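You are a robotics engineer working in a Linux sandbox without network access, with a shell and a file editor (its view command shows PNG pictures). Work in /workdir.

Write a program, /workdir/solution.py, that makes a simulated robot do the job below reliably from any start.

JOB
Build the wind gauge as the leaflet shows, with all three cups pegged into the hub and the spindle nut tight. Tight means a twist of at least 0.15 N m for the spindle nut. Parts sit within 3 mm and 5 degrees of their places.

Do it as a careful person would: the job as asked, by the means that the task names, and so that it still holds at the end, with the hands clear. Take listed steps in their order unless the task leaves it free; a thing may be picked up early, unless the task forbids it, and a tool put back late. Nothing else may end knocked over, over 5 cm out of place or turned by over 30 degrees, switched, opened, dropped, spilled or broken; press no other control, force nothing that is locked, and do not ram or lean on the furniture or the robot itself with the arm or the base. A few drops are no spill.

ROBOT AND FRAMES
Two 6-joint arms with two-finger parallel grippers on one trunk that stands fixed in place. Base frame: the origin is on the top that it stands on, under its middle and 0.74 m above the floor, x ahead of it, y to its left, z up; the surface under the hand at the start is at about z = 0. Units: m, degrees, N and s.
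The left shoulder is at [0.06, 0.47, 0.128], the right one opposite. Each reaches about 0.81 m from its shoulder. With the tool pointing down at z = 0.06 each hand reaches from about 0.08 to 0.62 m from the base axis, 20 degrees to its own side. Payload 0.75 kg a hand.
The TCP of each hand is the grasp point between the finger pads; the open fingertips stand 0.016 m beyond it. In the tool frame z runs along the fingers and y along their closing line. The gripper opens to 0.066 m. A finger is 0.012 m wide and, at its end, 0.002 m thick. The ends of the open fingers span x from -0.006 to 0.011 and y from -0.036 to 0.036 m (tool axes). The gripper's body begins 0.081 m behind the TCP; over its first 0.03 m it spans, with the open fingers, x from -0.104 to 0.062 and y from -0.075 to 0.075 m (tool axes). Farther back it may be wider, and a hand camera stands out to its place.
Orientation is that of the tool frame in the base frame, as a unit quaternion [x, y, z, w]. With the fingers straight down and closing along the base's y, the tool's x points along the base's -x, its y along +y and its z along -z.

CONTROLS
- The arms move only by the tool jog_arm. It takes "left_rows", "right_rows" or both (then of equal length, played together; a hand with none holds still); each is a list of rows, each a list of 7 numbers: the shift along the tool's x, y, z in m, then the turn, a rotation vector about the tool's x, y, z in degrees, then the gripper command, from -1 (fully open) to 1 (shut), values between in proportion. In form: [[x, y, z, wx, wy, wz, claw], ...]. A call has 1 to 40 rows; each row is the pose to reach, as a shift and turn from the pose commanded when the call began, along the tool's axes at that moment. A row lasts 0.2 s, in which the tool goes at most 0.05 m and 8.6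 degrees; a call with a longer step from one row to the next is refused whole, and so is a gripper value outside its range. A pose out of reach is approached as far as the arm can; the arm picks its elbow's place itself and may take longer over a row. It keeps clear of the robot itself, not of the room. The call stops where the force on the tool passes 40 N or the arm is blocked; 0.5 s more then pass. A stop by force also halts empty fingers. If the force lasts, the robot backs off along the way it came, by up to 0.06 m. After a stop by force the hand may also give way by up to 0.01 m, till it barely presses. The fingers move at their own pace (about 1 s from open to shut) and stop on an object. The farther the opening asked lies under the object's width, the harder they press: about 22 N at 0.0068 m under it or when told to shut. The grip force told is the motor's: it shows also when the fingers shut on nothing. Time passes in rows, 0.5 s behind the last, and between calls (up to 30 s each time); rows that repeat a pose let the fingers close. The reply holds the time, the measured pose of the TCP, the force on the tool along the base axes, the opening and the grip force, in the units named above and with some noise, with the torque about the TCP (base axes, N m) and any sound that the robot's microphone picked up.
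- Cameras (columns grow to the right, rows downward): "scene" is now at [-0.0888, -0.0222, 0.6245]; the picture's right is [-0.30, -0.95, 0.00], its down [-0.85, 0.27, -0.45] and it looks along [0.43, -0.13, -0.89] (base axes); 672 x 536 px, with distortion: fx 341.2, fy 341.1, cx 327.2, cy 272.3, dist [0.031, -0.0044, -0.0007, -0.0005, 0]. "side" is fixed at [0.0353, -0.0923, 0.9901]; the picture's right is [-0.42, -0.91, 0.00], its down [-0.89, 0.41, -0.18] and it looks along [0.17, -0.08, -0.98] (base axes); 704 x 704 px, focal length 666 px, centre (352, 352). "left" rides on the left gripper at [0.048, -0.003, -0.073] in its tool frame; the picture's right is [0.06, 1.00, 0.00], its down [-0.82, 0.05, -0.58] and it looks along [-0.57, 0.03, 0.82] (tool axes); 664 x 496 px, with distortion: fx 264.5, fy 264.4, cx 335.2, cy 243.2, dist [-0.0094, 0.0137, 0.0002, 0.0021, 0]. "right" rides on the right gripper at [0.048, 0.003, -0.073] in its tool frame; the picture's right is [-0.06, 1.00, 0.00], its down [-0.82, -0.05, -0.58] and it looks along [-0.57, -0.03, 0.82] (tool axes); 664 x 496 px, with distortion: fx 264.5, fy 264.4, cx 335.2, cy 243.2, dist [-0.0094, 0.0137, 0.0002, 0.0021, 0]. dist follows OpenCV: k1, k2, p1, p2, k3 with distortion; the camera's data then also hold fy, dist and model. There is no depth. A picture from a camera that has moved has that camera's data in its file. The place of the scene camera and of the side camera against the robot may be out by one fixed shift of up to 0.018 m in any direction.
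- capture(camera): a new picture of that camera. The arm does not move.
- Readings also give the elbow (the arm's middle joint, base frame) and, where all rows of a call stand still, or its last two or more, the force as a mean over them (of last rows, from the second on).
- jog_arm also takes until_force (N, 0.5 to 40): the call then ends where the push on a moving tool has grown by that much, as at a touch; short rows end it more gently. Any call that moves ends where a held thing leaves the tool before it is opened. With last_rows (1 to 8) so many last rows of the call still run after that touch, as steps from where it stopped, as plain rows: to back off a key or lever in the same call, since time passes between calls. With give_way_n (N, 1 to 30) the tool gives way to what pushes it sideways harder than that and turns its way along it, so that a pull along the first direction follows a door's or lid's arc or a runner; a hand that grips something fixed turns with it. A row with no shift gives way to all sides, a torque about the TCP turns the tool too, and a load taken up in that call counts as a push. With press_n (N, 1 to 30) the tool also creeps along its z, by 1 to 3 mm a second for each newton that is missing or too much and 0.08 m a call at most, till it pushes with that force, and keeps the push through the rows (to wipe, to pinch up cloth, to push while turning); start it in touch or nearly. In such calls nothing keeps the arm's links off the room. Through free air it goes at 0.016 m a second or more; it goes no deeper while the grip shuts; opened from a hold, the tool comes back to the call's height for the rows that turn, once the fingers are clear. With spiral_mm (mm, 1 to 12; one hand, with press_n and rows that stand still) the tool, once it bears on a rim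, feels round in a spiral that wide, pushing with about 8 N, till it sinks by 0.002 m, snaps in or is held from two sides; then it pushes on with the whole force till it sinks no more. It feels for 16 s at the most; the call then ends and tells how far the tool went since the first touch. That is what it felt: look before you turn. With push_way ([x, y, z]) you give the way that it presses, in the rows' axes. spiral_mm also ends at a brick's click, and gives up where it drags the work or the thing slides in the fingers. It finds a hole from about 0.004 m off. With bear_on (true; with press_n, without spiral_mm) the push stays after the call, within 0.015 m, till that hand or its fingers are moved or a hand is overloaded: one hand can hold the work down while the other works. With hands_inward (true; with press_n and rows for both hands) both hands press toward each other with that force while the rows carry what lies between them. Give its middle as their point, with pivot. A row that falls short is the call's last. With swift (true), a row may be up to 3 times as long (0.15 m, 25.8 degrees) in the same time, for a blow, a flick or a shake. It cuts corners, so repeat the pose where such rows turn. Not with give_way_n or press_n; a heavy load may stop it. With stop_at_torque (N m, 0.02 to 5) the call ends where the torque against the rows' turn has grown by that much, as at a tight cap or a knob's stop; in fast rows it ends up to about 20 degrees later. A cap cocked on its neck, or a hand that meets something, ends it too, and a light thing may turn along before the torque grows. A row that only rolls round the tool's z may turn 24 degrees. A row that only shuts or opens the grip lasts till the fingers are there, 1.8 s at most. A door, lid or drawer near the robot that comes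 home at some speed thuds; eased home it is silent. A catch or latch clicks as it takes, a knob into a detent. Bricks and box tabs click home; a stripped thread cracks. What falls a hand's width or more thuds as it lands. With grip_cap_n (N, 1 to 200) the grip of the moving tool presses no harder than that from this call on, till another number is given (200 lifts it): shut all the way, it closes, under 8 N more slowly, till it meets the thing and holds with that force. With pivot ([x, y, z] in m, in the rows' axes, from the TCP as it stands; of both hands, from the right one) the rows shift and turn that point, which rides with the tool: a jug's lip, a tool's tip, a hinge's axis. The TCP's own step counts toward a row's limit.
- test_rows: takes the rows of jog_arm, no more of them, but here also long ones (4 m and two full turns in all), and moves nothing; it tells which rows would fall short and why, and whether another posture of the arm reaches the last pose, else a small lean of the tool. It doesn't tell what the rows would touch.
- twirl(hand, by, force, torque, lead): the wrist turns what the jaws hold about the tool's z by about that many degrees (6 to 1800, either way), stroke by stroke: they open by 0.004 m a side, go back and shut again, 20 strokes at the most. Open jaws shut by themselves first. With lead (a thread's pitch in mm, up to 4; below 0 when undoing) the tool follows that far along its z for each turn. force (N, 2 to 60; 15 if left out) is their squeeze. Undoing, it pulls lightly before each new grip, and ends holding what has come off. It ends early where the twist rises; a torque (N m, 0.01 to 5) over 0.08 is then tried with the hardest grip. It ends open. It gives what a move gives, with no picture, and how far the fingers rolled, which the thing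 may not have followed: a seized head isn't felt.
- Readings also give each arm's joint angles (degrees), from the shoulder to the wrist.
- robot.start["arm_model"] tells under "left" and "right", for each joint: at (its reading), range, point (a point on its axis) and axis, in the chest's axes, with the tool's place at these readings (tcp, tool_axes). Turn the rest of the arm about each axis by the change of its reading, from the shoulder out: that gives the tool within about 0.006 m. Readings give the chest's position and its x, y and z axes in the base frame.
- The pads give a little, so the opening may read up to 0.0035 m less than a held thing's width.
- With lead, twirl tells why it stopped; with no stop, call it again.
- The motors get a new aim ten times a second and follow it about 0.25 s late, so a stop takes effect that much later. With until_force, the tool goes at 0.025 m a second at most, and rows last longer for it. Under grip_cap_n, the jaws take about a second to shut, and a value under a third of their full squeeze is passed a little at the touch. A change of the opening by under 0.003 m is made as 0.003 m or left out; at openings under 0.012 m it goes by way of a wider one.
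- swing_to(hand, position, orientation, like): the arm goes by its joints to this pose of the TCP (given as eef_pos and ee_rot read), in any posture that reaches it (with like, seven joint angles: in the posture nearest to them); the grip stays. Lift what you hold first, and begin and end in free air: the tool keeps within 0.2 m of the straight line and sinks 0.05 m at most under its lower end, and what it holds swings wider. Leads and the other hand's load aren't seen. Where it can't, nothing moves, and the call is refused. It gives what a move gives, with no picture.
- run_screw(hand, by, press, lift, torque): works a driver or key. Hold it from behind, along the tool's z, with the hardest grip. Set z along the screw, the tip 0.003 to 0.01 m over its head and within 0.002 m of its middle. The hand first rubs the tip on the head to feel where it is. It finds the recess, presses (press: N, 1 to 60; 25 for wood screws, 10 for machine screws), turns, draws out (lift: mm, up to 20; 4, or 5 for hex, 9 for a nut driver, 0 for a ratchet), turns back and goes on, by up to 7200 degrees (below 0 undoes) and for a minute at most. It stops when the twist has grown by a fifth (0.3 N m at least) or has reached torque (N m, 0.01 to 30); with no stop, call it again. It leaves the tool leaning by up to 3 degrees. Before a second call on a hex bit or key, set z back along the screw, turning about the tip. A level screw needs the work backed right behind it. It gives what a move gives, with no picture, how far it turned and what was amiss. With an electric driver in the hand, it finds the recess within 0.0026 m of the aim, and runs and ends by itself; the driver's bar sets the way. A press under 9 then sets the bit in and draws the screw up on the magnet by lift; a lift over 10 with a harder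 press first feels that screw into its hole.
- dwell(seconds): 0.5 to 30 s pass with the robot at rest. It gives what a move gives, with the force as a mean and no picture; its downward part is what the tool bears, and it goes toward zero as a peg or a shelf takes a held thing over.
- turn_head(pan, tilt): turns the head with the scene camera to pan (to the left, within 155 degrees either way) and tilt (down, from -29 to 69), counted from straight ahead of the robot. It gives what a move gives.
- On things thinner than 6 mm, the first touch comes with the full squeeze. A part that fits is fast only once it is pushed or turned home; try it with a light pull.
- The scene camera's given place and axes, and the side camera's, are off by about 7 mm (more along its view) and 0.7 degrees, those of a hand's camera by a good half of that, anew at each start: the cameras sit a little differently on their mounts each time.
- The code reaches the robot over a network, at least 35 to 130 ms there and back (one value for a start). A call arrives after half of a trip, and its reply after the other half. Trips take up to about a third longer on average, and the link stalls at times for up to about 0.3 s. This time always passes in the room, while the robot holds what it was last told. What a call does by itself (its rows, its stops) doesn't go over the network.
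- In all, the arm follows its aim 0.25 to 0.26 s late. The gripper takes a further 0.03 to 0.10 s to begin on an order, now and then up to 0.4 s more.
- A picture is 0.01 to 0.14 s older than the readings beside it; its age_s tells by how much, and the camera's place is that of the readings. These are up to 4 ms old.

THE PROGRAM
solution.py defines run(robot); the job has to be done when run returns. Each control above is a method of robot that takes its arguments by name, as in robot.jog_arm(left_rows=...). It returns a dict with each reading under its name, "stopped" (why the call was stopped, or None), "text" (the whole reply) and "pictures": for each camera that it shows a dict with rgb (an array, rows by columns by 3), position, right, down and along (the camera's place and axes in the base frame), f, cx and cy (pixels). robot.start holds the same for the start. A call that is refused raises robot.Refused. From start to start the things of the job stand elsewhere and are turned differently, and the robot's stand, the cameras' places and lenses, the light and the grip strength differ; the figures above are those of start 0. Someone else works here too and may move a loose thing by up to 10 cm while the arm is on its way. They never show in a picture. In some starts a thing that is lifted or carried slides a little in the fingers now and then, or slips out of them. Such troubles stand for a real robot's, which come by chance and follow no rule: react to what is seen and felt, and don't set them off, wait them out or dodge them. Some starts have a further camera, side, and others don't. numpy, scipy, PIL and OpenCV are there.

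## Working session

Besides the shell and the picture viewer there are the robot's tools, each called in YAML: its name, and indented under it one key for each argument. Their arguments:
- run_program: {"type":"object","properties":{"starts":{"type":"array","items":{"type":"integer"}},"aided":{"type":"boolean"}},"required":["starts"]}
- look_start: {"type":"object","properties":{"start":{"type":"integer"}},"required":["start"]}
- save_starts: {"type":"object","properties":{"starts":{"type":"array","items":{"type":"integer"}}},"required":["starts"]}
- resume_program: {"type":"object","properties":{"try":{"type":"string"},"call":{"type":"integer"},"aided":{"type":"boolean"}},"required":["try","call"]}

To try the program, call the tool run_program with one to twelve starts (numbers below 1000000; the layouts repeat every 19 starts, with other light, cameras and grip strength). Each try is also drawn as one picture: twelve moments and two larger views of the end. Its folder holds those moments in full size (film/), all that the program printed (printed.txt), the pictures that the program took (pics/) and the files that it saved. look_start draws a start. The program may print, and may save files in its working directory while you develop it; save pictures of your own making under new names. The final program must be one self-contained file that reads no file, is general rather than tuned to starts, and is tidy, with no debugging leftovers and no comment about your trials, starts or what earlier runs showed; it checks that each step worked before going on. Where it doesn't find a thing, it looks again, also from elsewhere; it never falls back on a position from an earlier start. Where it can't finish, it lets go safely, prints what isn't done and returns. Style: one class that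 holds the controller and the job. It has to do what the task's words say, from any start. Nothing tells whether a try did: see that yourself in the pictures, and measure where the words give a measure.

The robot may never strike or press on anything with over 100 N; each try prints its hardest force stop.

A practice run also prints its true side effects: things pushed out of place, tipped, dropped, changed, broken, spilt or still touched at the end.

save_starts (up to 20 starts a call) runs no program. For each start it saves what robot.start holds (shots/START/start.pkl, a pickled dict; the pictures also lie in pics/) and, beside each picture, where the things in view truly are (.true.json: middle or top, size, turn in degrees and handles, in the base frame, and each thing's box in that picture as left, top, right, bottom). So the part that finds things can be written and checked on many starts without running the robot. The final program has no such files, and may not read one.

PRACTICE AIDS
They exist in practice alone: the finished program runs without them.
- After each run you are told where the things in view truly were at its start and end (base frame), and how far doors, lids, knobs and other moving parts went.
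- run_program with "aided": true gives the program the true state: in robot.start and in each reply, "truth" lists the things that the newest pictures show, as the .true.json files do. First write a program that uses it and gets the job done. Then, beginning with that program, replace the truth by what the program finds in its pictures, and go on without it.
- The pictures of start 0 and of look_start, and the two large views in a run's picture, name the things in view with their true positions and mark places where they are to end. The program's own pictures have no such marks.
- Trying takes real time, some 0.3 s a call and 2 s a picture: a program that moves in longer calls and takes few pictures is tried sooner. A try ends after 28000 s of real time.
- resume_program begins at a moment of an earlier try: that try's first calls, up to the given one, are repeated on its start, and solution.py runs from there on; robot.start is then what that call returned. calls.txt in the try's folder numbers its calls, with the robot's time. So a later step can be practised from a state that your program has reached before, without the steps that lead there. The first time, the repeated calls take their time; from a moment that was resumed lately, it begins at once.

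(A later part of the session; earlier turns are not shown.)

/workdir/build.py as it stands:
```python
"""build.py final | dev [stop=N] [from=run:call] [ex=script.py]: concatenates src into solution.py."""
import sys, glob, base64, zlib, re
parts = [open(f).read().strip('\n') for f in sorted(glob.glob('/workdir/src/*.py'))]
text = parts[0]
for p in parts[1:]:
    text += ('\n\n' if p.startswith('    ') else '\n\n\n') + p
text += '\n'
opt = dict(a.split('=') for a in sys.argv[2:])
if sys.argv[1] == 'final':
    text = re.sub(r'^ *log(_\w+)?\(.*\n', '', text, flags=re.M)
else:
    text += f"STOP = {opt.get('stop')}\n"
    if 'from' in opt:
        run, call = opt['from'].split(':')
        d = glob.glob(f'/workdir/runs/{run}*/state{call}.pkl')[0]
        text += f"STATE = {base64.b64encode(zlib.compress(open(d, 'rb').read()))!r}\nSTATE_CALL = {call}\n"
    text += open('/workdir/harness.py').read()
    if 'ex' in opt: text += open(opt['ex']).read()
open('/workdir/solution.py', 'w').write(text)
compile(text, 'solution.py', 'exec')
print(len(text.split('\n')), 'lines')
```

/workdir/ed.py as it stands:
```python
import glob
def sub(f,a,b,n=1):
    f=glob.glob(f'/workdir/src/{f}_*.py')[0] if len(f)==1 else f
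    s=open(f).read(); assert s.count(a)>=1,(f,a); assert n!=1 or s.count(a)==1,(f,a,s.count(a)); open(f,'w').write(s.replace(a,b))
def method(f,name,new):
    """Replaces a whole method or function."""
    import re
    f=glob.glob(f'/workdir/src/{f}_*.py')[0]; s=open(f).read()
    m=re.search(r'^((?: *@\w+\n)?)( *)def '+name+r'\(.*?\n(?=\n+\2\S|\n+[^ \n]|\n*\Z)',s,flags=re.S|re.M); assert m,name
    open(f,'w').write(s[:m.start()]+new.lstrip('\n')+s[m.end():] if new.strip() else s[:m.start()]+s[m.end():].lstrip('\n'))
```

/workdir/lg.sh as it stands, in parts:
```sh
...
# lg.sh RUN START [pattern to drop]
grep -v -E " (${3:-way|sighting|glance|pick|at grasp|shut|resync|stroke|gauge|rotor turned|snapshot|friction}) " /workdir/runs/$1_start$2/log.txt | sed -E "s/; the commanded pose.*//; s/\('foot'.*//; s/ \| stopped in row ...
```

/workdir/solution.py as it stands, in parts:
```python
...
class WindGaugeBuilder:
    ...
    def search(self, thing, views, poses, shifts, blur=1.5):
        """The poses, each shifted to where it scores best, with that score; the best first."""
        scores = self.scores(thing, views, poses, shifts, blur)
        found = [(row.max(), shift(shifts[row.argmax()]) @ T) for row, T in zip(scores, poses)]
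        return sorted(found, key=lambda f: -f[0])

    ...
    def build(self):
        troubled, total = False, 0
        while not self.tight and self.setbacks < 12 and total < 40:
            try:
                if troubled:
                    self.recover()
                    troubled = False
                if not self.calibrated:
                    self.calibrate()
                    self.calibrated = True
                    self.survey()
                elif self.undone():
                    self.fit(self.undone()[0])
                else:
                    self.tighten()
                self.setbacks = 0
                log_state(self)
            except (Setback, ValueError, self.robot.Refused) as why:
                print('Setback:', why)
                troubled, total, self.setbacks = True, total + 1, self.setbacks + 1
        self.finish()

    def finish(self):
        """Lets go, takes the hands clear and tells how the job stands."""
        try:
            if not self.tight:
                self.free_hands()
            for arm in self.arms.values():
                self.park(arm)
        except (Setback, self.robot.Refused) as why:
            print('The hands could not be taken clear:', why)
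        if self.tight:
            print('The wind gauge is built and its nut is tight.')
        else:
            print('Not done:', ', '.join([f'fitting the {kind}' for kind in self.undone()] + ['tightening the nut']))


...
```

run_program:
  starts: [527687,666521,693845,892625,164261,238971,491635,299377,379577,55229,298792,164254]

```text
start 527687: the program ran to its end; ended at 1112 s after 622 calls; force stops 0; side effects: none; picture: runs/044_start527687/film.png
truly, at the start (base frame, m): ball bearing middle [0.23, -0.413, 0.007], turned 104.0 degrees; rotor hub middle [0.312, -0.266, 0.024], turned -89.0 degrees; wind cup middle [0.129, -0.029, 0.009], turned -35.0 degrees; wind cup middle [0.318, 0.162, 0.033], turned -91.0 degrees; wind cup middle [0.231, 0.132, 0.017], turned -99.0 degrees; rain cap middle [0.309, -0.184, 0.012], turned 102.0 degrees; spindle nut middle [0.162, -0.112, 0.007], turned -138.0 degrees; wind gauge hub board middle [0.317, -0.276, 0.012], turned -89.0 degrees; wind gauge cup board middle [0.316, 0.168, 0.015], turned -91.0 degrees; wind gauge foot middle [0.337, -0.05, 0.076], turned -90.0 degrees
truly, at the end (base frame, m): ball bearing middle [0.336, -0.051, 0.087], turned -138.0 degrees; rotor hub middle [0.336, -0.051, 0.11], turned -134.0 degrees; wind cup middle [0.285, -0.09, 0.119], turned -134.0 degrees; wind cup middle [0.327, 0.013, 0.119], turned 106.0 degrees; wind cup middle [0.395, -0.076, 0.119], turned -14.0 degrees; rain cap middle [0.336, -0.051, 0.131], turned 71.0 degrees; spindle nut middle [0.336, -0.051, 0.145], turned -131.0 degrees; wind gauge hub board middle [0.317, -0.276, 0.012], turned -89.0 degrees; wind gauge cup board middle [0.317, 0.168, 0.015], turned -91.0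 degrees
The wind gauge is built and its nut is tight.

start 666521: the program ran to its end; ended at 1427 s after 794 calls; force stops 0; side effects: none; picture: runs/044_start666521/film.png
truly, at the start (base frame, m): ball bearing middle [0.351, -0.15, 0.007], turned 91.0 degrees; rotor hub middle [0.314, -0.285, 0.024], turned -88.0 degrees; wind cup middle [0.124, -0.034, 0.009], turned -36.0 degrees; wind cup middle [0.339, 0.184, 0.033], turned -90.0 degrees; wind cup middle [0.458, 0.234, 0.024], turned 33.0 degrees; rain cap middle [0.206, -0.296, 0.014], turned 141.0 degrees; spindle nut middle [0.199, -0.16, 0.007], turned -16.0 degrees; wind gauge hub board middle [0.319, -0.295, 0.012], turned -88.0 degrees; wind gauge foot middle [0.337, -0.05, 0.076], turned -90.0 degrees; wind gauge cup board middle [0.337, 0.19, 0.015], turned -90.0 degrees; wind gauge leaflet middle [0.602, -0.05, 0.133], turned -90.0 degrees
truly, at the end (base frame, m): ball bearing middle [0.337, -0.051, 0.087], turned -14.0 degrees; rotor hub middle [0.337, -0.05, 0.11], turned -87.0 degrees; wind cup middle [0.396, -0.024, 0.119], turned 33.0 degrees; wind cup middle [0.331, -0.114, 0.119], turned -87.0 degrees; wind cup middle [0.285, -0.013, 0.119], turned 153.0 degrees; rain cap middle [0.337, -0.051, 0.131], turned -44.0 degrees; spindle nut middle [0.337, -0.05, 0.145], turned -130.0 degrees; wind gauge hub board middle [0.32, -0.295, 0.012], turned -88.0 degrees; wind gauge cup board middle [0.338, 0.189, 0.015], turned -90.0 degrees
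Setback: the cup had to be put down for a better hold
Setback: the cup had to be put down for a better hold
Setback: the cup slipped out of the fingers
The wind gauge is built and its nut is tight.

start 693845: the program ran to its end; ended at 1054 s after 569 calls; force stops 0; side effects: none; picture: runs/044_start693845/film.png
truly, at the start (base frame, m): ball bearing middle [0.239, -0.215, 0.015], turned -172.0 degrees; rotor hub middle [0.332, -0.28, 0.024], turned -90.0 degrees; wind cup middle [0.227, 0.039, 0.009], turned 13.0 degrees; wind cup middle [0.339, 0.184, 0.033], turned -90.0 degrees; wind cup middle [0.18, 0.169, 0.015], turned 11.0 degrees; rain cap middle [0.247, -0.429, 0.006], turned -19.0 degrees; spindle nut middle [0.183, -0.161, 0.007], turned 20.0 degrees; wind gauge foot middle [0.337, -0.05, 0.076], turned -90.0 degrees; wind gauge hub board middle [0.337, -0.29, 0.012], turned -90.0 degrees; wind gauge cup board middle [0.337, 0.19, 0.015], turned -90.0 degrees; wind gauge leaflet middle [0.612, -0.061, 0.133], turned -89.0 degrees
truly, at the end (base frame, m): ball bearing middle [0.337, -0.05, 0.087], turned 173.0 degrees; rotor hub middle [0.337, -0.05, 0.11], turned -158.0 degrees; wind cup middle [0.381, -0.097, 0.119], turned -38.0 degrees; wind cup middle [0.355, 0.012, 0.119], turned 82.0 degrees; wind cup middle [0.274, -0.066, 0.119], turned -158.0 degrees; rain cap middle [0.337, -0.05, 0.131], turned -169.0 degrees; spindle nut middle [0.337, -0.05, 0.145], turned 18.0 degrees; wind gauge hub board middle [0.337, -0.29, 0.012], turned -90.0 degrees; wind gauge cup board middle [0.337, 0.19, 0.015], turned -90.0 degrees
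Setback: the cup does not sit right
The wind gauge is built and its nut is tight.

start 892625: the program ran to its end; ended at 1116 s after 599 calls; force stops 0; side effects: none; picture: runs/044_start892625/film.png
truly, at the start (base frame, m): ball bearing middle [0.29, -0.168, 0.007], turned -16.0 degrees; rotor hub middle [0.282, -0.28, 0.024], turned -90.0 degrees; wind cup middle [0.199, 0.295, 0.01], turned 177.0 degrees; wind cup middle [0.278, 0.184, 0.033], turned -96.0 degrees; wind cup middle [0.133, 0.148, 0.015], turned -53.0 degrees; rain cap middle [0.401, 0.02, 0.006], turned 5.0 degrees; spindle nut middle [0.066, -0.112, 0.007], turned 179.0 degrees; wind gauge foot middle [0.287, -0.05, 0.076], turned -90.0 degrees; wind gauge cup board middle [0.277, 0.19, 0.015], turned -96.0 degrees; wind gauge leaflet middle [0.56, -0.046, 0.133], turned -89.0 degrees; wind gauge hub board middle [0.287, -0.29, 0.012], turned -90.0 degrees
truly, at the end (base frame, m): ball bearing middle [0.287, -0.05, 0.087], turned -44.0 degrees; rotor hub middle [0.287, -0.05, 0.11], turned -101.0 degrees; wind cup middle [0.35, -0.039, 0.119], turned 19.0 degrees; wind cup middle [0.245, -0.001, 0.119], turned 139.0 degrees; wind cup middle [0.265, -0.111, 0.119], turned -101.0 degrees; rain cap middle [0.287, -0.051, 0.131], turned 108.0 degrees; spindle nut middle [0.287, -0.05, 0.145], turned 172.0 degrees; wind gauge hub board middle [0.287, -0.29, 0.012], turned -90.0 degrees; wind gauge cup board middle [0.276, 0.19, 0.015], turned -96.0 degrees
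Setback: the nut slipped out of the fingers
The wind gauge is built and its nut is tight.

start 164261: the program ran to its end; ended at 1029 s after 583 calls; force stops 0; side effects: none; picture: runs/044_start164261/film.png
truly, at the start (base frame, m): ball bearing middle [0.229, -0.104, 0.007], turned -113.0 degrees; rotor hub middle [0.323, -0.396, 0.024], turned -101.0 degrees; wind cup middle [0.287, -0.028, 0.009], turned 57.0 degrees; wind cup middle [0.339, 0.084, 0.033], turned -90.0 degrees; wind cup middle [0.41, -0.049, 0.009], turned -18.0 degrees; rain cap middle [0.417, -0.383, 0.014], turned 157.0 degrees; spindle nut middle [0.239, -0.178, 0.007], turned 95.0 degrees; wind gauge cup board middle [0.337, 0.09, 0.015], turned -90.0 degrees; wind gauge foot middle [0.337, -0.15, 0.076], turned -90.0 degrees; wind gauge leaflet middle [0.602, -0.15, 0.133], turned -90.0 degrees; wind gauge hub board middle [0.326, -0.407, 0.012], turned -101.0 degrees
truly, at the end (base frame, m): ball bearing middle [0.337, -0.15, 0.087], turned 50.0 degrees; rotor hub middle [0.338, -0.15, 0.11], turned 32.0 degrees; wind cup middle [0.397, -0.124, 0.119], turned 32.0 degrees; wind cup middle [0.33, -0.214, 0.119], turned -88.0 degrees; wind cup middle [0.286, -0.111, 0.119], turned 152.0 degrees; rain cap middle [0.338, -0.15, 0.131], turned -173.0 degrees; spindle nut middle [0.337, -0.15, 0.145], turned 159.0 degrees; wind gauge hub board middle [0.326, -0.407, 0.012], turned -101.0 degrees; wind gauge foot middle [0.337, -0.15, 0.076], turned -90.0 degrees; wind gauge cup board middle [0.338, 0.088, 0.015], turned -90.0 degrees
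The wind gauge is built and its nut is tight.

start 238971: the program ran to its end; ended at 1439 s after 788 calls; force stops 0; side effects: none; picture: runs/044_start238971/film.png
truly, at the start (base frame, m): ball bearing middle [0.406, -0.304, 0.015], turned -168.0 degrees; rotor hub middle [0.332, -0.28, 0.024], turned -90.0 degrees; wind cup middle [0.216, 0.05, 0.009], turned 147.0 degrees; wind cup middle [0.339, 0.184, 0.033], turned -90.0 degrees; wind cup middle [0.071, 0.118, 0.009], turned 66.0 degrees; rain cap middle [0.315, -0.416, 0.006], turned -14.0 degrees; spindle nut middle [0.18, -0.357, 0.011], turned -53.0 degrees; wind gauge hub board middle [0.337, -0.29, 0.012], turned -90.0 degrees; wind gauge cup board middle [0.337, 0.19, 0.015], turned -90.0 degrees; wind gauge foot middle [0.337, -0.05, 0.076], turned -90.0 degrees; wind gauge leaflet middle [0.603, -0.075, 0.133], turned -90.0 degrees
truly, at the end (base frame, m): ball bearing middle [0.337, -0.05, 0.087], turned 157.0 degrees; rotor hub middle [0.338, -0.05, 0.11], turned -32.0 degrees; wind cup middle [0.349, 0.014, 0.119], turned 88.0 degrees; wind cup middle [0.277, -0.071, 0.119], turned -152.0 degrees; wind cup middle [0.386, -0.092, 0.119], turned -32.0 degrees; rain cap middle [0.337, -0.05, 0.131], turned -154.0 degrees; spindle nut middle [0.337, -0.05, 0.145], turned 172.0 degrees; wind gauge hub board middle [0.337, -0.29, 0.012], turned -90.0 degrees; wind gauge cup board middle [0.338, 0.19, 0.015], turned -90.0 degrees
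Setback: the cup does not sit right
Setback: the cup does not sit right
Setback: the cup had to be put down for a better hold
Setback: the cap slipped out of the fingers
Setback: the cap slipped out of the fingers
The wind gauge is built and its nut is tight.

start 491635: the program ran to its end; ended at 1116 s after 611 calls; force stops 0; side effects: none; picture: runs/044_start491635/film.png
truly, at the start (base frame, m): ball bearing middle [0.415, -0.193, 0.007], turned 143.0 degrees; rotor hub middle [0.332, -0.28, 0.024], turned -90.0 degrees; wind cup middle [0.517, 0.208, 0.011], turned 69.0 degrees; wind cup middle [0.339, 0.184, 0.033], turned -90.0 degrees; wind cup middle [0.153, -0.02, 0.009], turned -70.0 degrees; rain cap middle [0.351, -0.42, 0.006], turned 81.0 degrees; spindle nut middle [0.232, -0.128, 0.007], turned -67.0 degrees; wind gauge foot middle [0.337, -0.05, 0.076], turned -90.0 degrees; wind gauge cup board middle [0.337, 0.19, 0.015], turned -90.0 degrees; wind gauge hub board middle [0.337, -0.29, 0.012], turned -90.0 degrees; wind gauge leaflet middle [0.609, -0.071, 0.133], turned -91.0 degrees
truly, at the end (base frame, m): rotor hub middle [0.337, -0.05, 0.11], turned -107.0 degrees; wind cup middle [0.31, -0.109, 0.119], turned -107.0 degrees; wind cup middle [0.3, 0.003, 0.119], turned 133.0 degrees; wind cup middle [0.402, -0.045, 0.119], turned 13.0 degrees; rain cap middle [0.337, -0.05, 0.131], turned -10.0 degrees; spindle nut middle [0.337, -0.05, 0.145], turned -60.0 degrees; wind gauge hub board middle [0.337, -0.29, 0.012], turned -90.0 degrees; wind gauge cup board middle [0.337, 0.19, 0.015], turned -90.0 degrees
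Setback: the nut is no longer where it was
The wind gauge is built and its nut is tight.

start 299377: the program ran to its end; ended at 1104 s after 625 calls; force stops 0; side effects: none; picture: runs/044_start299377/film.png
truly, at the start (base frame, m): ball bearing middle [0.32, -0.165, 0.007], turned -135.0 degrees; rotor hub middle [0.329, -0.283, 0.024], turned -92.0 degrees; wind cup middle [0.185, 0.07, 0.009], turned 38.0 degrees; wind cup middle [0.331, 0.171, 0.033], turned -94.0 degrees; wind cup middle [0.413, 0.091, 0.012], turned -137.0 degrees; rain cap middle [0.212, -0.038, 0.006], turned 91.0 degrees; spindle nut middle [0.478, -0.315, 0.015], turned -77.0 degrees; wind gauge foot middle [0.337, -0.05, 0.076], turned -90.0 degrees; wind gauge hub board middle [0.334, -0.293, 0.012], turned -92.0 degrees; wind gauge cup board middle [0.33, 0.177, 0.015], turned -94.0 degrees; wind gauge leaflet middle [0.608, -0.043, 0.133], turned -89.0 degrees
truly, at the end (base frame, m): ball bearing middle [0.337, -0.05, 0.087], turned -90.0 degrees; rotor hub middle [0.337, -0.05, 0.11], turned 77.0 degrees; wind cup middle [0.273, -0.059, 0.119], turned -163.0 degrees; wind cup middle [0.377, -0.1, 0.119], turned -43.0 degrees; wind cup middle [0.361, 0.01, 0.119], turned 77.0 degrees; rain cap middle [0.337, -0.049, 0.131], turned 91.0 degrees; spindle nut middle [0.337, -0.05, 0.145], turned 172.0 degrees; wind gauge hub board middle [0.334, -0.293, 0.012], turned -92.0 degrees; wind gauge cup board middle [0.33, 0.178, 0.015], turned -93.0 degrees
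The wind gauge is built and its nut is tight.

start 379577: the program ran to its end; ended at 1002 s after 567 calls; force stops 0; side effects: none; picture: runs/044_start379577/film.png
truly, at the start (base frame, m): ball bearing middle [0.346, -0.152, 0.007], turned 53.0 degrees; rotor hub middle [0.315, -0.29, 0.024], turned -82.0 degrees; wind cup middle [0.157, 0.152, 0.012], turned -118.0 degrees; wind cup middle [0.328, 0.169, 0.033], turned -91.0 degrees; wind cup middle [0.372, 0.072, 0.009], turned -178.0 degrees; rain cap middle [0.257, -0.217, 0.012], turned 109.0 degrees; spindle nut middle [0.302, -0.39, 0.011], turned -136.0 degrees; wind gauge foot middle [0.337, -0.05, 0.076], turned -90.0 degrees; wind gauge cup board middle [0.326, 0.175, 0.015], turned -90.0 degrees; wind gauge hub board middle [0.322, -0.299, 0.012], turned -82.0 degrees; wind gauge leaflet middle [0.607, -0.043, 0.133], turned -88.0 degrees
truly, at the end (base frame, m): ball bearing middle [0.337, -0.051, 0.087], turned 113.0 degrees; rotor hub middle [0.337, -0.051, 0.11], turned 152.0 degrees; wind cup middle [0.396, -0.025, 0.119], turned 32.0 degrees; wind cup middle [0.285, -0.012, 0.119], turned 152.0 degrees; wind cup middle [0.33, -0.115, 0.119], turned -88.0 degrees; rain cap middle [0.336, -0.05, 0.131], turned 168.0 degrees; spindle nut middle [0.337, -0.05, 0.145], turned -1.0 degrees; wind gauge hub board middle [0.322, -0.299, 0.012], turned -82.0 degrees; wind gauge cup board middle [0.326, 0.175, 0.015], turned -90.0 degrees
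The wind gauge is built and its nut is tight.

start 55229: the program ran to its end; ended at 1135 s after 626 calls; force stops 0; side effects: none; picture: runs/044_start55229/film.png
truly, at the start (base frame, m): ball bearing middle [0.452, -0.064, 0.007], turned 123.0 degrees; rotor hub middle [0.31, -0.317, 0.024], turned -89.0 degrees; wind cup middle [0.381, 0.053, 0.012], turned -102.0 degrees; wind cup middle [0.311, 0.121, 0.033], turned -86.0 degrees; wind cup middle [0.125, 0.058, 0.009], turned -64.0 degrees; rain cap middle [0.228, -0.321, 0.014], turned 139.0 degrees; spindle nut middle [0.183, -0.097, 0.007], turned 5.0 degrees; wind gauge foot middle [0.337, -0.1, 0.076], turned -90.0 degrees; wind gauge cup board middle [0.309, 0.127, 0.015], turned -86.0 degrees; wind gauge hub board middle [0.315, -0.327, 0.012], turned -89.0 degrees; wind gauge leaflet middle [0.598, -0.092, 0.133], turned -91.0 degrees
truly, at the end (base frame, m): ball bearing middle [0.337, -0.099, 0.087], turned 172.0 degrees; rotor hub middle [0.337, -0.1, 0.11], turned -106.0 degrees; wind cup middle [0.31, -0.158, 0.118], turned -106.0 degrees; wind cup middle [0.3, -0.047, 0.119], turned 134.0 degrees; wind cup middle [0.401, -0.093, 0.119], turned 14.0 degrees; rain cap middle [0.337, -0.1, 0.131], turned 79.0 degrees; spindle nut middle [0.337, -0.1, 0.145], turned -90.0 degrees; wind gauge hub board middle [0.315, -0.327, 0.012], turned -89.0 degrees; wind gauge cup board middle [0.309, 0.127, 0.015], turned -86.0 degrees; wind gauge foot middle [0.337, -0.1, 0.076], turned -90.0 degrees
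Setback: the nut is no longer where it was
The wind gauge is built and its nut is tight.

start 298792: the program ran to its end; ended at 1080 s after 608 calls; force stops 0; side effects: none; picture: runs/044_start298792/film.png
truly, at the start (base frame, m): ball bearing middle [0.445, -0.099, 0.007], turned 68.0 degrees; rotor hub middle [0.314, -0.293, 0.024], turned -87.0 degrees; wind cup middle [0.312, 0.05, 0.009], turned -22.0 degrees; wind cup middle [0.339, 0.184, 0.033], turned -90.0 degrees; wind cup middle [0.151, 0.04, 0.009], turned -161.0 degrees; rain cap middle [0.182, -0.08, 0.006], turned 96.0 degrees; spindle nut middle [0.216, -0.314, 0.015], turned -128.0 degrees; wind gauge foot middle [0.337, -0.05, 0.076], turned -90.0 degrees; wind gauge cup board middle [0.337, 0.19, 0.015], turned -90.0 degrees; wind gauge hub board middle [0.32, -0.302, 0.012], turned -87.0 degrees; wind gauge leaflet middle [0.61, -0.038, 0.133], turned -90.0 degrees
truly, at the end (base frame, m): ball bearing middle [0.337, -0.051, 0.087], turned 87.0 degrees; rotor hub middle [0.337, -0.05, 0.11], turned -178.0 degrees; wind cup middle [0.376, 0.002, 0.119], turned 62.0 degrees; wind cup middle [0.363, -0.109, 0.119], turned -58.0 degrees; wind cup middle [0.273, -0.043, 0.119], turned -178.0 degrees; rain cap middle [0.337, -0.05, 0.131], turned -146.0 degrees; spindle nut middle [0.337, -0.05, 0.145], turned -78.0 degrees; wind gauge hub board middle [0.32, -0.302, 0.012], turned -87.0 degrees; wind gauge cup board middle [0.335, 0.191, 0.015], turned -90.0 degrees
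The wind gauge is built and its nut is tight.

start 164254: the program ran to its end; ended at 1057 s after 569 calls; force stops 0; side effects: none; picture: runs/044_start164254/film.png
truly, at the start (base frame, m): ball bearing middle [0.417, -0.351, 0.015], turned -115.0 degrees; rotor hub middle [0.326, -0.292, 0.024], turned -84.0 degrees; wind cup middle [0.18, 0.206, 0.012], turned 161.0 degrees; wind cup middle [0.328, 0.168, 0.033], turned -89.0 degrees; wind cup middle [0.424, 0.162, 0.017], turned -163.0 degrees; rain cap middle [0.427, -0.232, 0.014], turned 146.0 degrees; spindle nut middle [0.481, -0.356, 0.015], turned 122.0 degrees; wind gauge foot middle [0.337, -0.05, 0.076], turned -90.0 degrees; wind gauge hub board middle [0.332, -0.301, 0.012], turned -84.0 degrees; wind gauge cup board middle [0.325, 0.174, 0.015], turned -89.0 degrees; wind gauge leaflet middle [0.611, -0.056, 0.133], turned -92.0 degrees
truly, at the end (base frame, m): ball bearing middle [0.337, -0.05, 0.087], turned -177.0 degrees; rotor hub middle [0.338, -0.05, 0.11], turned -94.0 degrees; wind cup middle [0.399, -0.031, 0.118], turned 26.0 degrees; wind cup middle [0.291, -0.006, 0.119], turned 146.0 degrees; wind cup middle [0.323, -0.113, 0.119], turned -94.0 degrees; rain cap middle [0.337, -0.05, 0.131], turned -170.0 degrees; spindle nut middle [0.337, -0.05, 0.145], turned 39.0 degrees; wind gauge hub board middle [0.332, -0.301, 0.012], turned -84.0 degrees; wind gauge cup board middle [0.324, 0.174, 0.015], turned -89.0 degrees
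Setback: the cap slipped out of the fingers
The wind gauge is built and its nut is tight.
```

```bash
cd /workdir; grep -E "confirm bearing" runs/044_start491635/log.txt | cut -c1-130; grep -c thud runs/044_start*/log.txt | sed 's/.*start//; s/.log.txt//' | tr '\n' ' '; grep -h FORCE runs/044_start*/log.txt | head -5; for s in 693845 238971; do echo == $s; grep -v -E " (way|resync|glance|shut|seen|pick|at grasp|snapshot) " runs/044_start$s/log.txt | grep -B19 -A7 "SETBACK the cup does" | sed -E "s/; the commanded pose.*//; s/ \| stopped in row 2.*//" | cut -c1-130; done
```

```text
148 confirm bearing at [331.4 -51.2  85.6] tilt 1 share 0.83 0.45 [-0.1 -0.3 -1.3  0.1 -1.2  0. ]
164254:0 164261:0 238971:1 298792:0 299377:0 379577:0 491635:0 527687:0 55229:0 666521:1 693845:0 892625:0 379 FORCE jog_arm left [14.90 -20.50 9.60]
== 693845
189 gauge  share 0.88 [ 0.7  0.2 -0.1] [0.1 0.1 0. ]
189 gauge  share 0.85 [-0.3 -0.  -0.6] [0.1 0.  0. ]
189 confirm hub at [336.  -52.4 108.5] tilt 1 share 0.81 0.59 [ 0.2 -0.  -1.2 -0.2  0.6  0. ]
189 room cup 0.37 0.42
189 room nut 0.00 1.76
189 plan cup right 1.98 3.58 [ 83.8  30.9  74.1 -20.2  70.   78. ] [ 0.1 -1.  -0. ]
206 load cup at [223.8  37.3  39.4] tilt 90 share 0.87 [ 0.4  0.4 -1.2  0.2  0.2  0.2]
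211 load cup at [291.6 -23.6 175.9] tilt 0 share 0.85 [-0.1  0.2  0.4  0.4  0.6  0. ]
211 gauge  share 0.66 [ 1.1 -1.5 -0.4] [ 0.5  0.1 -0.6]
220 over [299.3 -22.9 141.5]
227 lowered cup -0.10
228 load cup at [306.4   3.7 119.8] tilt 0 share 0.68 [-0.2  0.1  0.2 -0.  -0.1  0.2]
229 opened [-0.1 -0.1  0.1]
230 left [-0.2  0.4  1.1 -0.3  0.  -0. ]
238 rotor turned 3 1.08
238 gauge  share 0.84 [ 0.2 -0.5 -0.9] [ 0.3  0.1 -0.6]
238 gauge  share 0.83 [-0.  -0.  -0.6] [ 0.1  0.2 -0.8]
238 askew 0.70 0.59
238 confirm cup at [303.6   3.3 119. ] tilt 7 share 0.70 0.66 [-0.2 -2.6  5.1 -5.  -5.  -1.4]
238 SETBACK the cup does not sit right
246 rotor turned 0 1.03
246 gauge  share 0.83 [-0.4  0.5 -0.6] [-0.1 -0.1  0.9]
246 gauge  share 0.83 [-0.5  0.6 -0.6] [-0.1 -0.3 -0.7]
246 confirm cup at [304.2   5.5 115.9] tilt 4 share 0.78 0.58 [ 1.6  0.6 -0.8 -2.1 -3.  -0. ]
251 gauge  share 0.89 [0.8 0.6 0.2] [ 0.   0.5 -1.8]
268 rotor turned 3 0.70
268 gauge  share 0.79 [ 0.3 -0.1 -0.8] [ 0.1 -0.1 -0.9]
== 238971
330 confirm cup at [344.2  20.3 117.3] tilt 4 share 0.90 0.69 [ 0.4 -1.6  0.9 -4.1 -1.7 -0.5]
330 plan cup left 2.18 3.86 [-28.3  -3.3 121.1 -26.4  51.3  76.4] [ 0.4  0.  -0.9]
349 load cup at [333.9 192.1  61.6] tilt 1 share 0.64 [-0.8  0.3  1.9  0.9 -1.4  0.1]
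355 load cup at [354.7 -94.3 183.5] tilt 1 share 0.83 [ 0.4  0.4 -1.  -0.4  1.  -0. ]
355 gauge  share 0.71 [2.5 0.3 0. ] [-0.   0.2 -0.6]
362 over [369.1 -65.9 152. ]
365 blocked 16.42 11.30
366 TEXT jog_arm the left tool went since the first touch: [0.001, -0.0018, -0.0072]
366 felt [ 1.4 -2.   9.1 -1.7 -1.2 -0.6]
367 eased [ 1.4 -1.7  9.1 -1.7 -1.1 -0.5] [0.10 1.00 0.10]
371 lowered cup 2.61
372 load cup at [389.8 -91.  110.6] tilt 24 share 0.79 [-5.5  0.6 -6.4 -0.1 23.6  0.6]
373 opened [ 0.1 -1.1  1. ]
374 left [-1.4 -0.  -0.2  0.3  0.   0.1]
381 rotor turned -3 1.07
381 gauge  share 0.85 [ 1.3  0.3 -0.6] [-0.1  0.3  2. ]
381 gauge  share 0.84 [ 0.5 -0.3  0. ] [-0.2  0.2 -0.4]
381 askew 0.60 0.93
381 confirm cup at [382.4 -88.9 118.4] tilt 15 share 0.93 0.48 [-0.9 -0.1 11.3  8.3 12.1  0.4]
381 SETBACK the cup does not sit right
389 rotor turned 0 1.83
389 gauge  share 0.81 [-0.5 -0.3 -0.1] [-0.3  0.2 -0.3]
389 gauge  share 0.85 [-0.2  0.6 -0.8] [ 0.3 -0.   0.8]
389 askew 0.61 0.94
389 confirm cup at [382.  -88.2 119.3] tilt 14 share 0.94 0.43 [-1.5 -0.1 11.9  7.8 12.1  0.5]
389 plan cup right 0.25 0.37 [ 47.5  35.   43.4   8.5 103.1  82.9] [ 0.1  0.  -1. ]
407 blocked 9.97 5.40
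408 TEXT jog_arm the right tool went since the first touch: [-0.0007, -0.0023, -0.0017]
408 felt [ 0.2 -1.3  8.2  1.2 -0.2 -1.9]
409 eased [ 0.3 -1.1  8.2  1.1 -0.3 -1.9] [-2.40 -4.20 -3.70]
410 blocked 8.32 5.25
411 TEXT jog_arm the right tool went since the first touch: [-0.0001, 0.0036, -0.0152]
411 felt [ 1.4  5.7 -7.4  0.9  0.8  0.5]
412 eased [ 0.6  5.3 -6.8  0.8  1.   0.5] [-6.60 -8.20 0.10]
412 lowered cup -6.84
413 opened [-0.1  1.4  0.2]
414 left [-0.3 -1.2 -3.1 -0.1  0.3 -0. ]
421 rotor turned 6 1.14
421 gauge  share 0.78 [-0.4 -1.1 -0.7] [ 0.  -0.1  0.2]
421 gauge  share 0.66 [-0.4 -0.7 -1.7] [-0.2 -0.  -1.7]
421 askew 0.08 0.83
421 confirm cup at [356.2 -71.8  76. ] tilt 91 share 0.83 0.29 [-0.8  1.  23.5 52.3 74.5 -8.7]
421 SETBACK the cup does not sit right
430 rotor turned 0 1.90
430 gauge  share 0.81 [-0.5  0.3 -0.5] [-0.1 -0.   1.7]
430 gauge  share 0.77 [ 0.5  0.1 -0.1] [ 0.  -0.1 -0.2]
430 askew 0.07 0.79
430 confirm cup at [356.7 -71.6  74.8] tilt 91 share 0.79 0.28 [-0.5  0.8 22.3 50.6 75.8 -9.8]
430 plan cup right 11.86 inf [35.3 36.6 55.6 33.8 97.  77. ] [ 0.8  0.  -0.6]
446 load cup at [359.1 -76.7 100.8] tilt 89 share 0.90 [ 0.8 -0.5 -0.8 -0.3 -0.2  0.2]
```

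```bash
cd /workdir && cp -r src old/src_ctx10 && python3 build.py final && awk 'length>120' solution.py | wc -l && grep -n -E "log|truth|pickle|open\(|print\(|TODO|debug|start[0-9]|trial" solution.py; python3 -m pyflakes solution.py 2>&1 | head; cat > t78.py <<'E'
import ast,collections
src=open('solution.py').read(); tree=ast.parse(src)
loads=collections.Counter(n.id for n in ast.walk(tree) if isinstance(n,ast.Name) and isinstance(n.ctx,ast.Load))
attrs=collections.Counter(n.attr for n in ast.walk(tree) if isinstance(n,ast.Attribute) and isinstance(n.ctx,ast.Load))
for n in tree.body:
    if isinstance(n,ast.FunctionDef) and not loads[n.name]: print('unused fn',n.name)
    if isinstance(n,ast.Assign):
        for t in ast.walk(n.targets[0]):
            if isinstance(t,ast.Name) and isinstance(t.ctx,ast.Store) and not loads[t.id]: print('unused const',t.id)
    if isinstance(n,ast.ClassDef):
        for m in n.body:
            if isinstance(m,ast.FunctionDef) and not attrs[m.name]: print('unused method',m.name)
import builtins
defined={n.name for n in tree.body if isinstance(n,(ast.FunctionDef,ast.ClassDef))}|{t.id for n in ast.walk(tree) for t in [n] if isinstance(t,ast.Name) and isinstance(t.ctx,ast.Store)}|{a.arg for a in ast.walk(tree) if isinstance(a,ast.arg)}|{(a.asname or a.name) for n in tree.body if isinstance(n,(ast.Import,ast.ImportFrom)) for a in n.names}|{n.name for n in ast.walk(tree) if isinstance(n,(ast.FunctionDef,ast.ExceptHandler))}
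print('undefined',[k for k in loads if k not in defined and not hasattr(builtins,k)])
for f in ast.walk(tree):
    if isinstance(f,ast.FunctionDef):
        L={n.id for n in ast.walk(f) if isinstance(n,ast.Name) and isinstance(n.ctx,ast.Load)}
        S={n.id for n in ast.walk(f) if isinstance(n,ast.Name) and isinstance(n.ctx,ast.Store)}|{a.arg for a in f.args.args}
        u=S-L-{'_','self'}
        if u: print(f.name,u)
for n in ast.walk(tree):
    if isinstance(n,ast.Attribute) and isinstance(n.ctx,ast.Store) and not attrs[n.attr]: print('attr',n.attr)
E
python3 t78.py; grep -n "#" solution.py | grep -v -- "-----" | cut -c1-170
```

```text
1682 lines
0
377:    r, g, b = np.moveaxis(np.log(np.maximum(rgb, 0) + 6), -1, 0)
401:    r, g, b = np.moveaxis(np.log(rgb + 6), -1, 0)
1661:                print('Setback:', why)
1673:            print('The hands could not be taken clear:', why)
1675:            print('The wind gauge is built and its nut is tight.')
1677:            print('Not done:', ', '.join([f'fitting the {kind}' for kind in self.undone()] + ['tightening the nut']))
python3.13: No module named pyflakes
unused method __init__
unused fn run
undefined []
27:GIVE = DEG * np.array([0.4, 0.17, 0.17, 2.5, 0.4, 3.0])  # of each joint, per N m
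28:FRICTION = DEG * np.array([0.24, 0.55, 0.43, 0.1, 0.14, 0.3])  # the lead that a joint needs to move
311:PAD = np.array([0.003, 0, 0.011])  # where the fingers hold a part, in the tool's frame
339:RIMS = dict.fromkeys(PARTS, SPINDLE_TIP) | {'cup': PARTS['hub'].seat + 0.0203}  # where a part begins to go in
384:    warmth = r - b + np.clip((top - 160) / 400, 0, 0.1)  # bright wood looks paler
389:    glare = soft(b - r, 0, 0.025) * soft(-top, -190, 10)  # on black, it is a cool grey
527:STILL = np.zeros((1, 3))  # no shift
559:TIGHT, FIRM = 0.15, 0.24  # the least twist on the nut and the one aimed for, in N m
560:STROKE = 290  # degrees
561:NUT_DOWN = 0.1412  # the nut's underside is lower than this once it is on the cap
562:WALL = 0.58  # the arms go no farther to the left than the robot's own base
```

```bash
cd /workdir && python3 - <<'E'
from ed import *
sub('h',"except (Setback, self.robot.Refused) as why:","except (Setback, ValueError, self.robot.Refused) as why:")
E
python3 build.py final && cp solution.py old/final_v1.py && python3 -c "
import random,glob,re
used={int(re.search(r'start(\d+)',d)[1]) for d in glob.glob('runs/*_start*')}
random.seed(45); s=[random.randrange(1000,50000)*19+k for k in (7,16,2,4,9,11,12,0,3,5,6,10)]; print(s, used&set(s))"
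```

```text
1682 lines
[357530, 539103, 626679, 339838, 120963, 396522, 440793, 45885, 109063, 621989, 32743, 162004] set()
```

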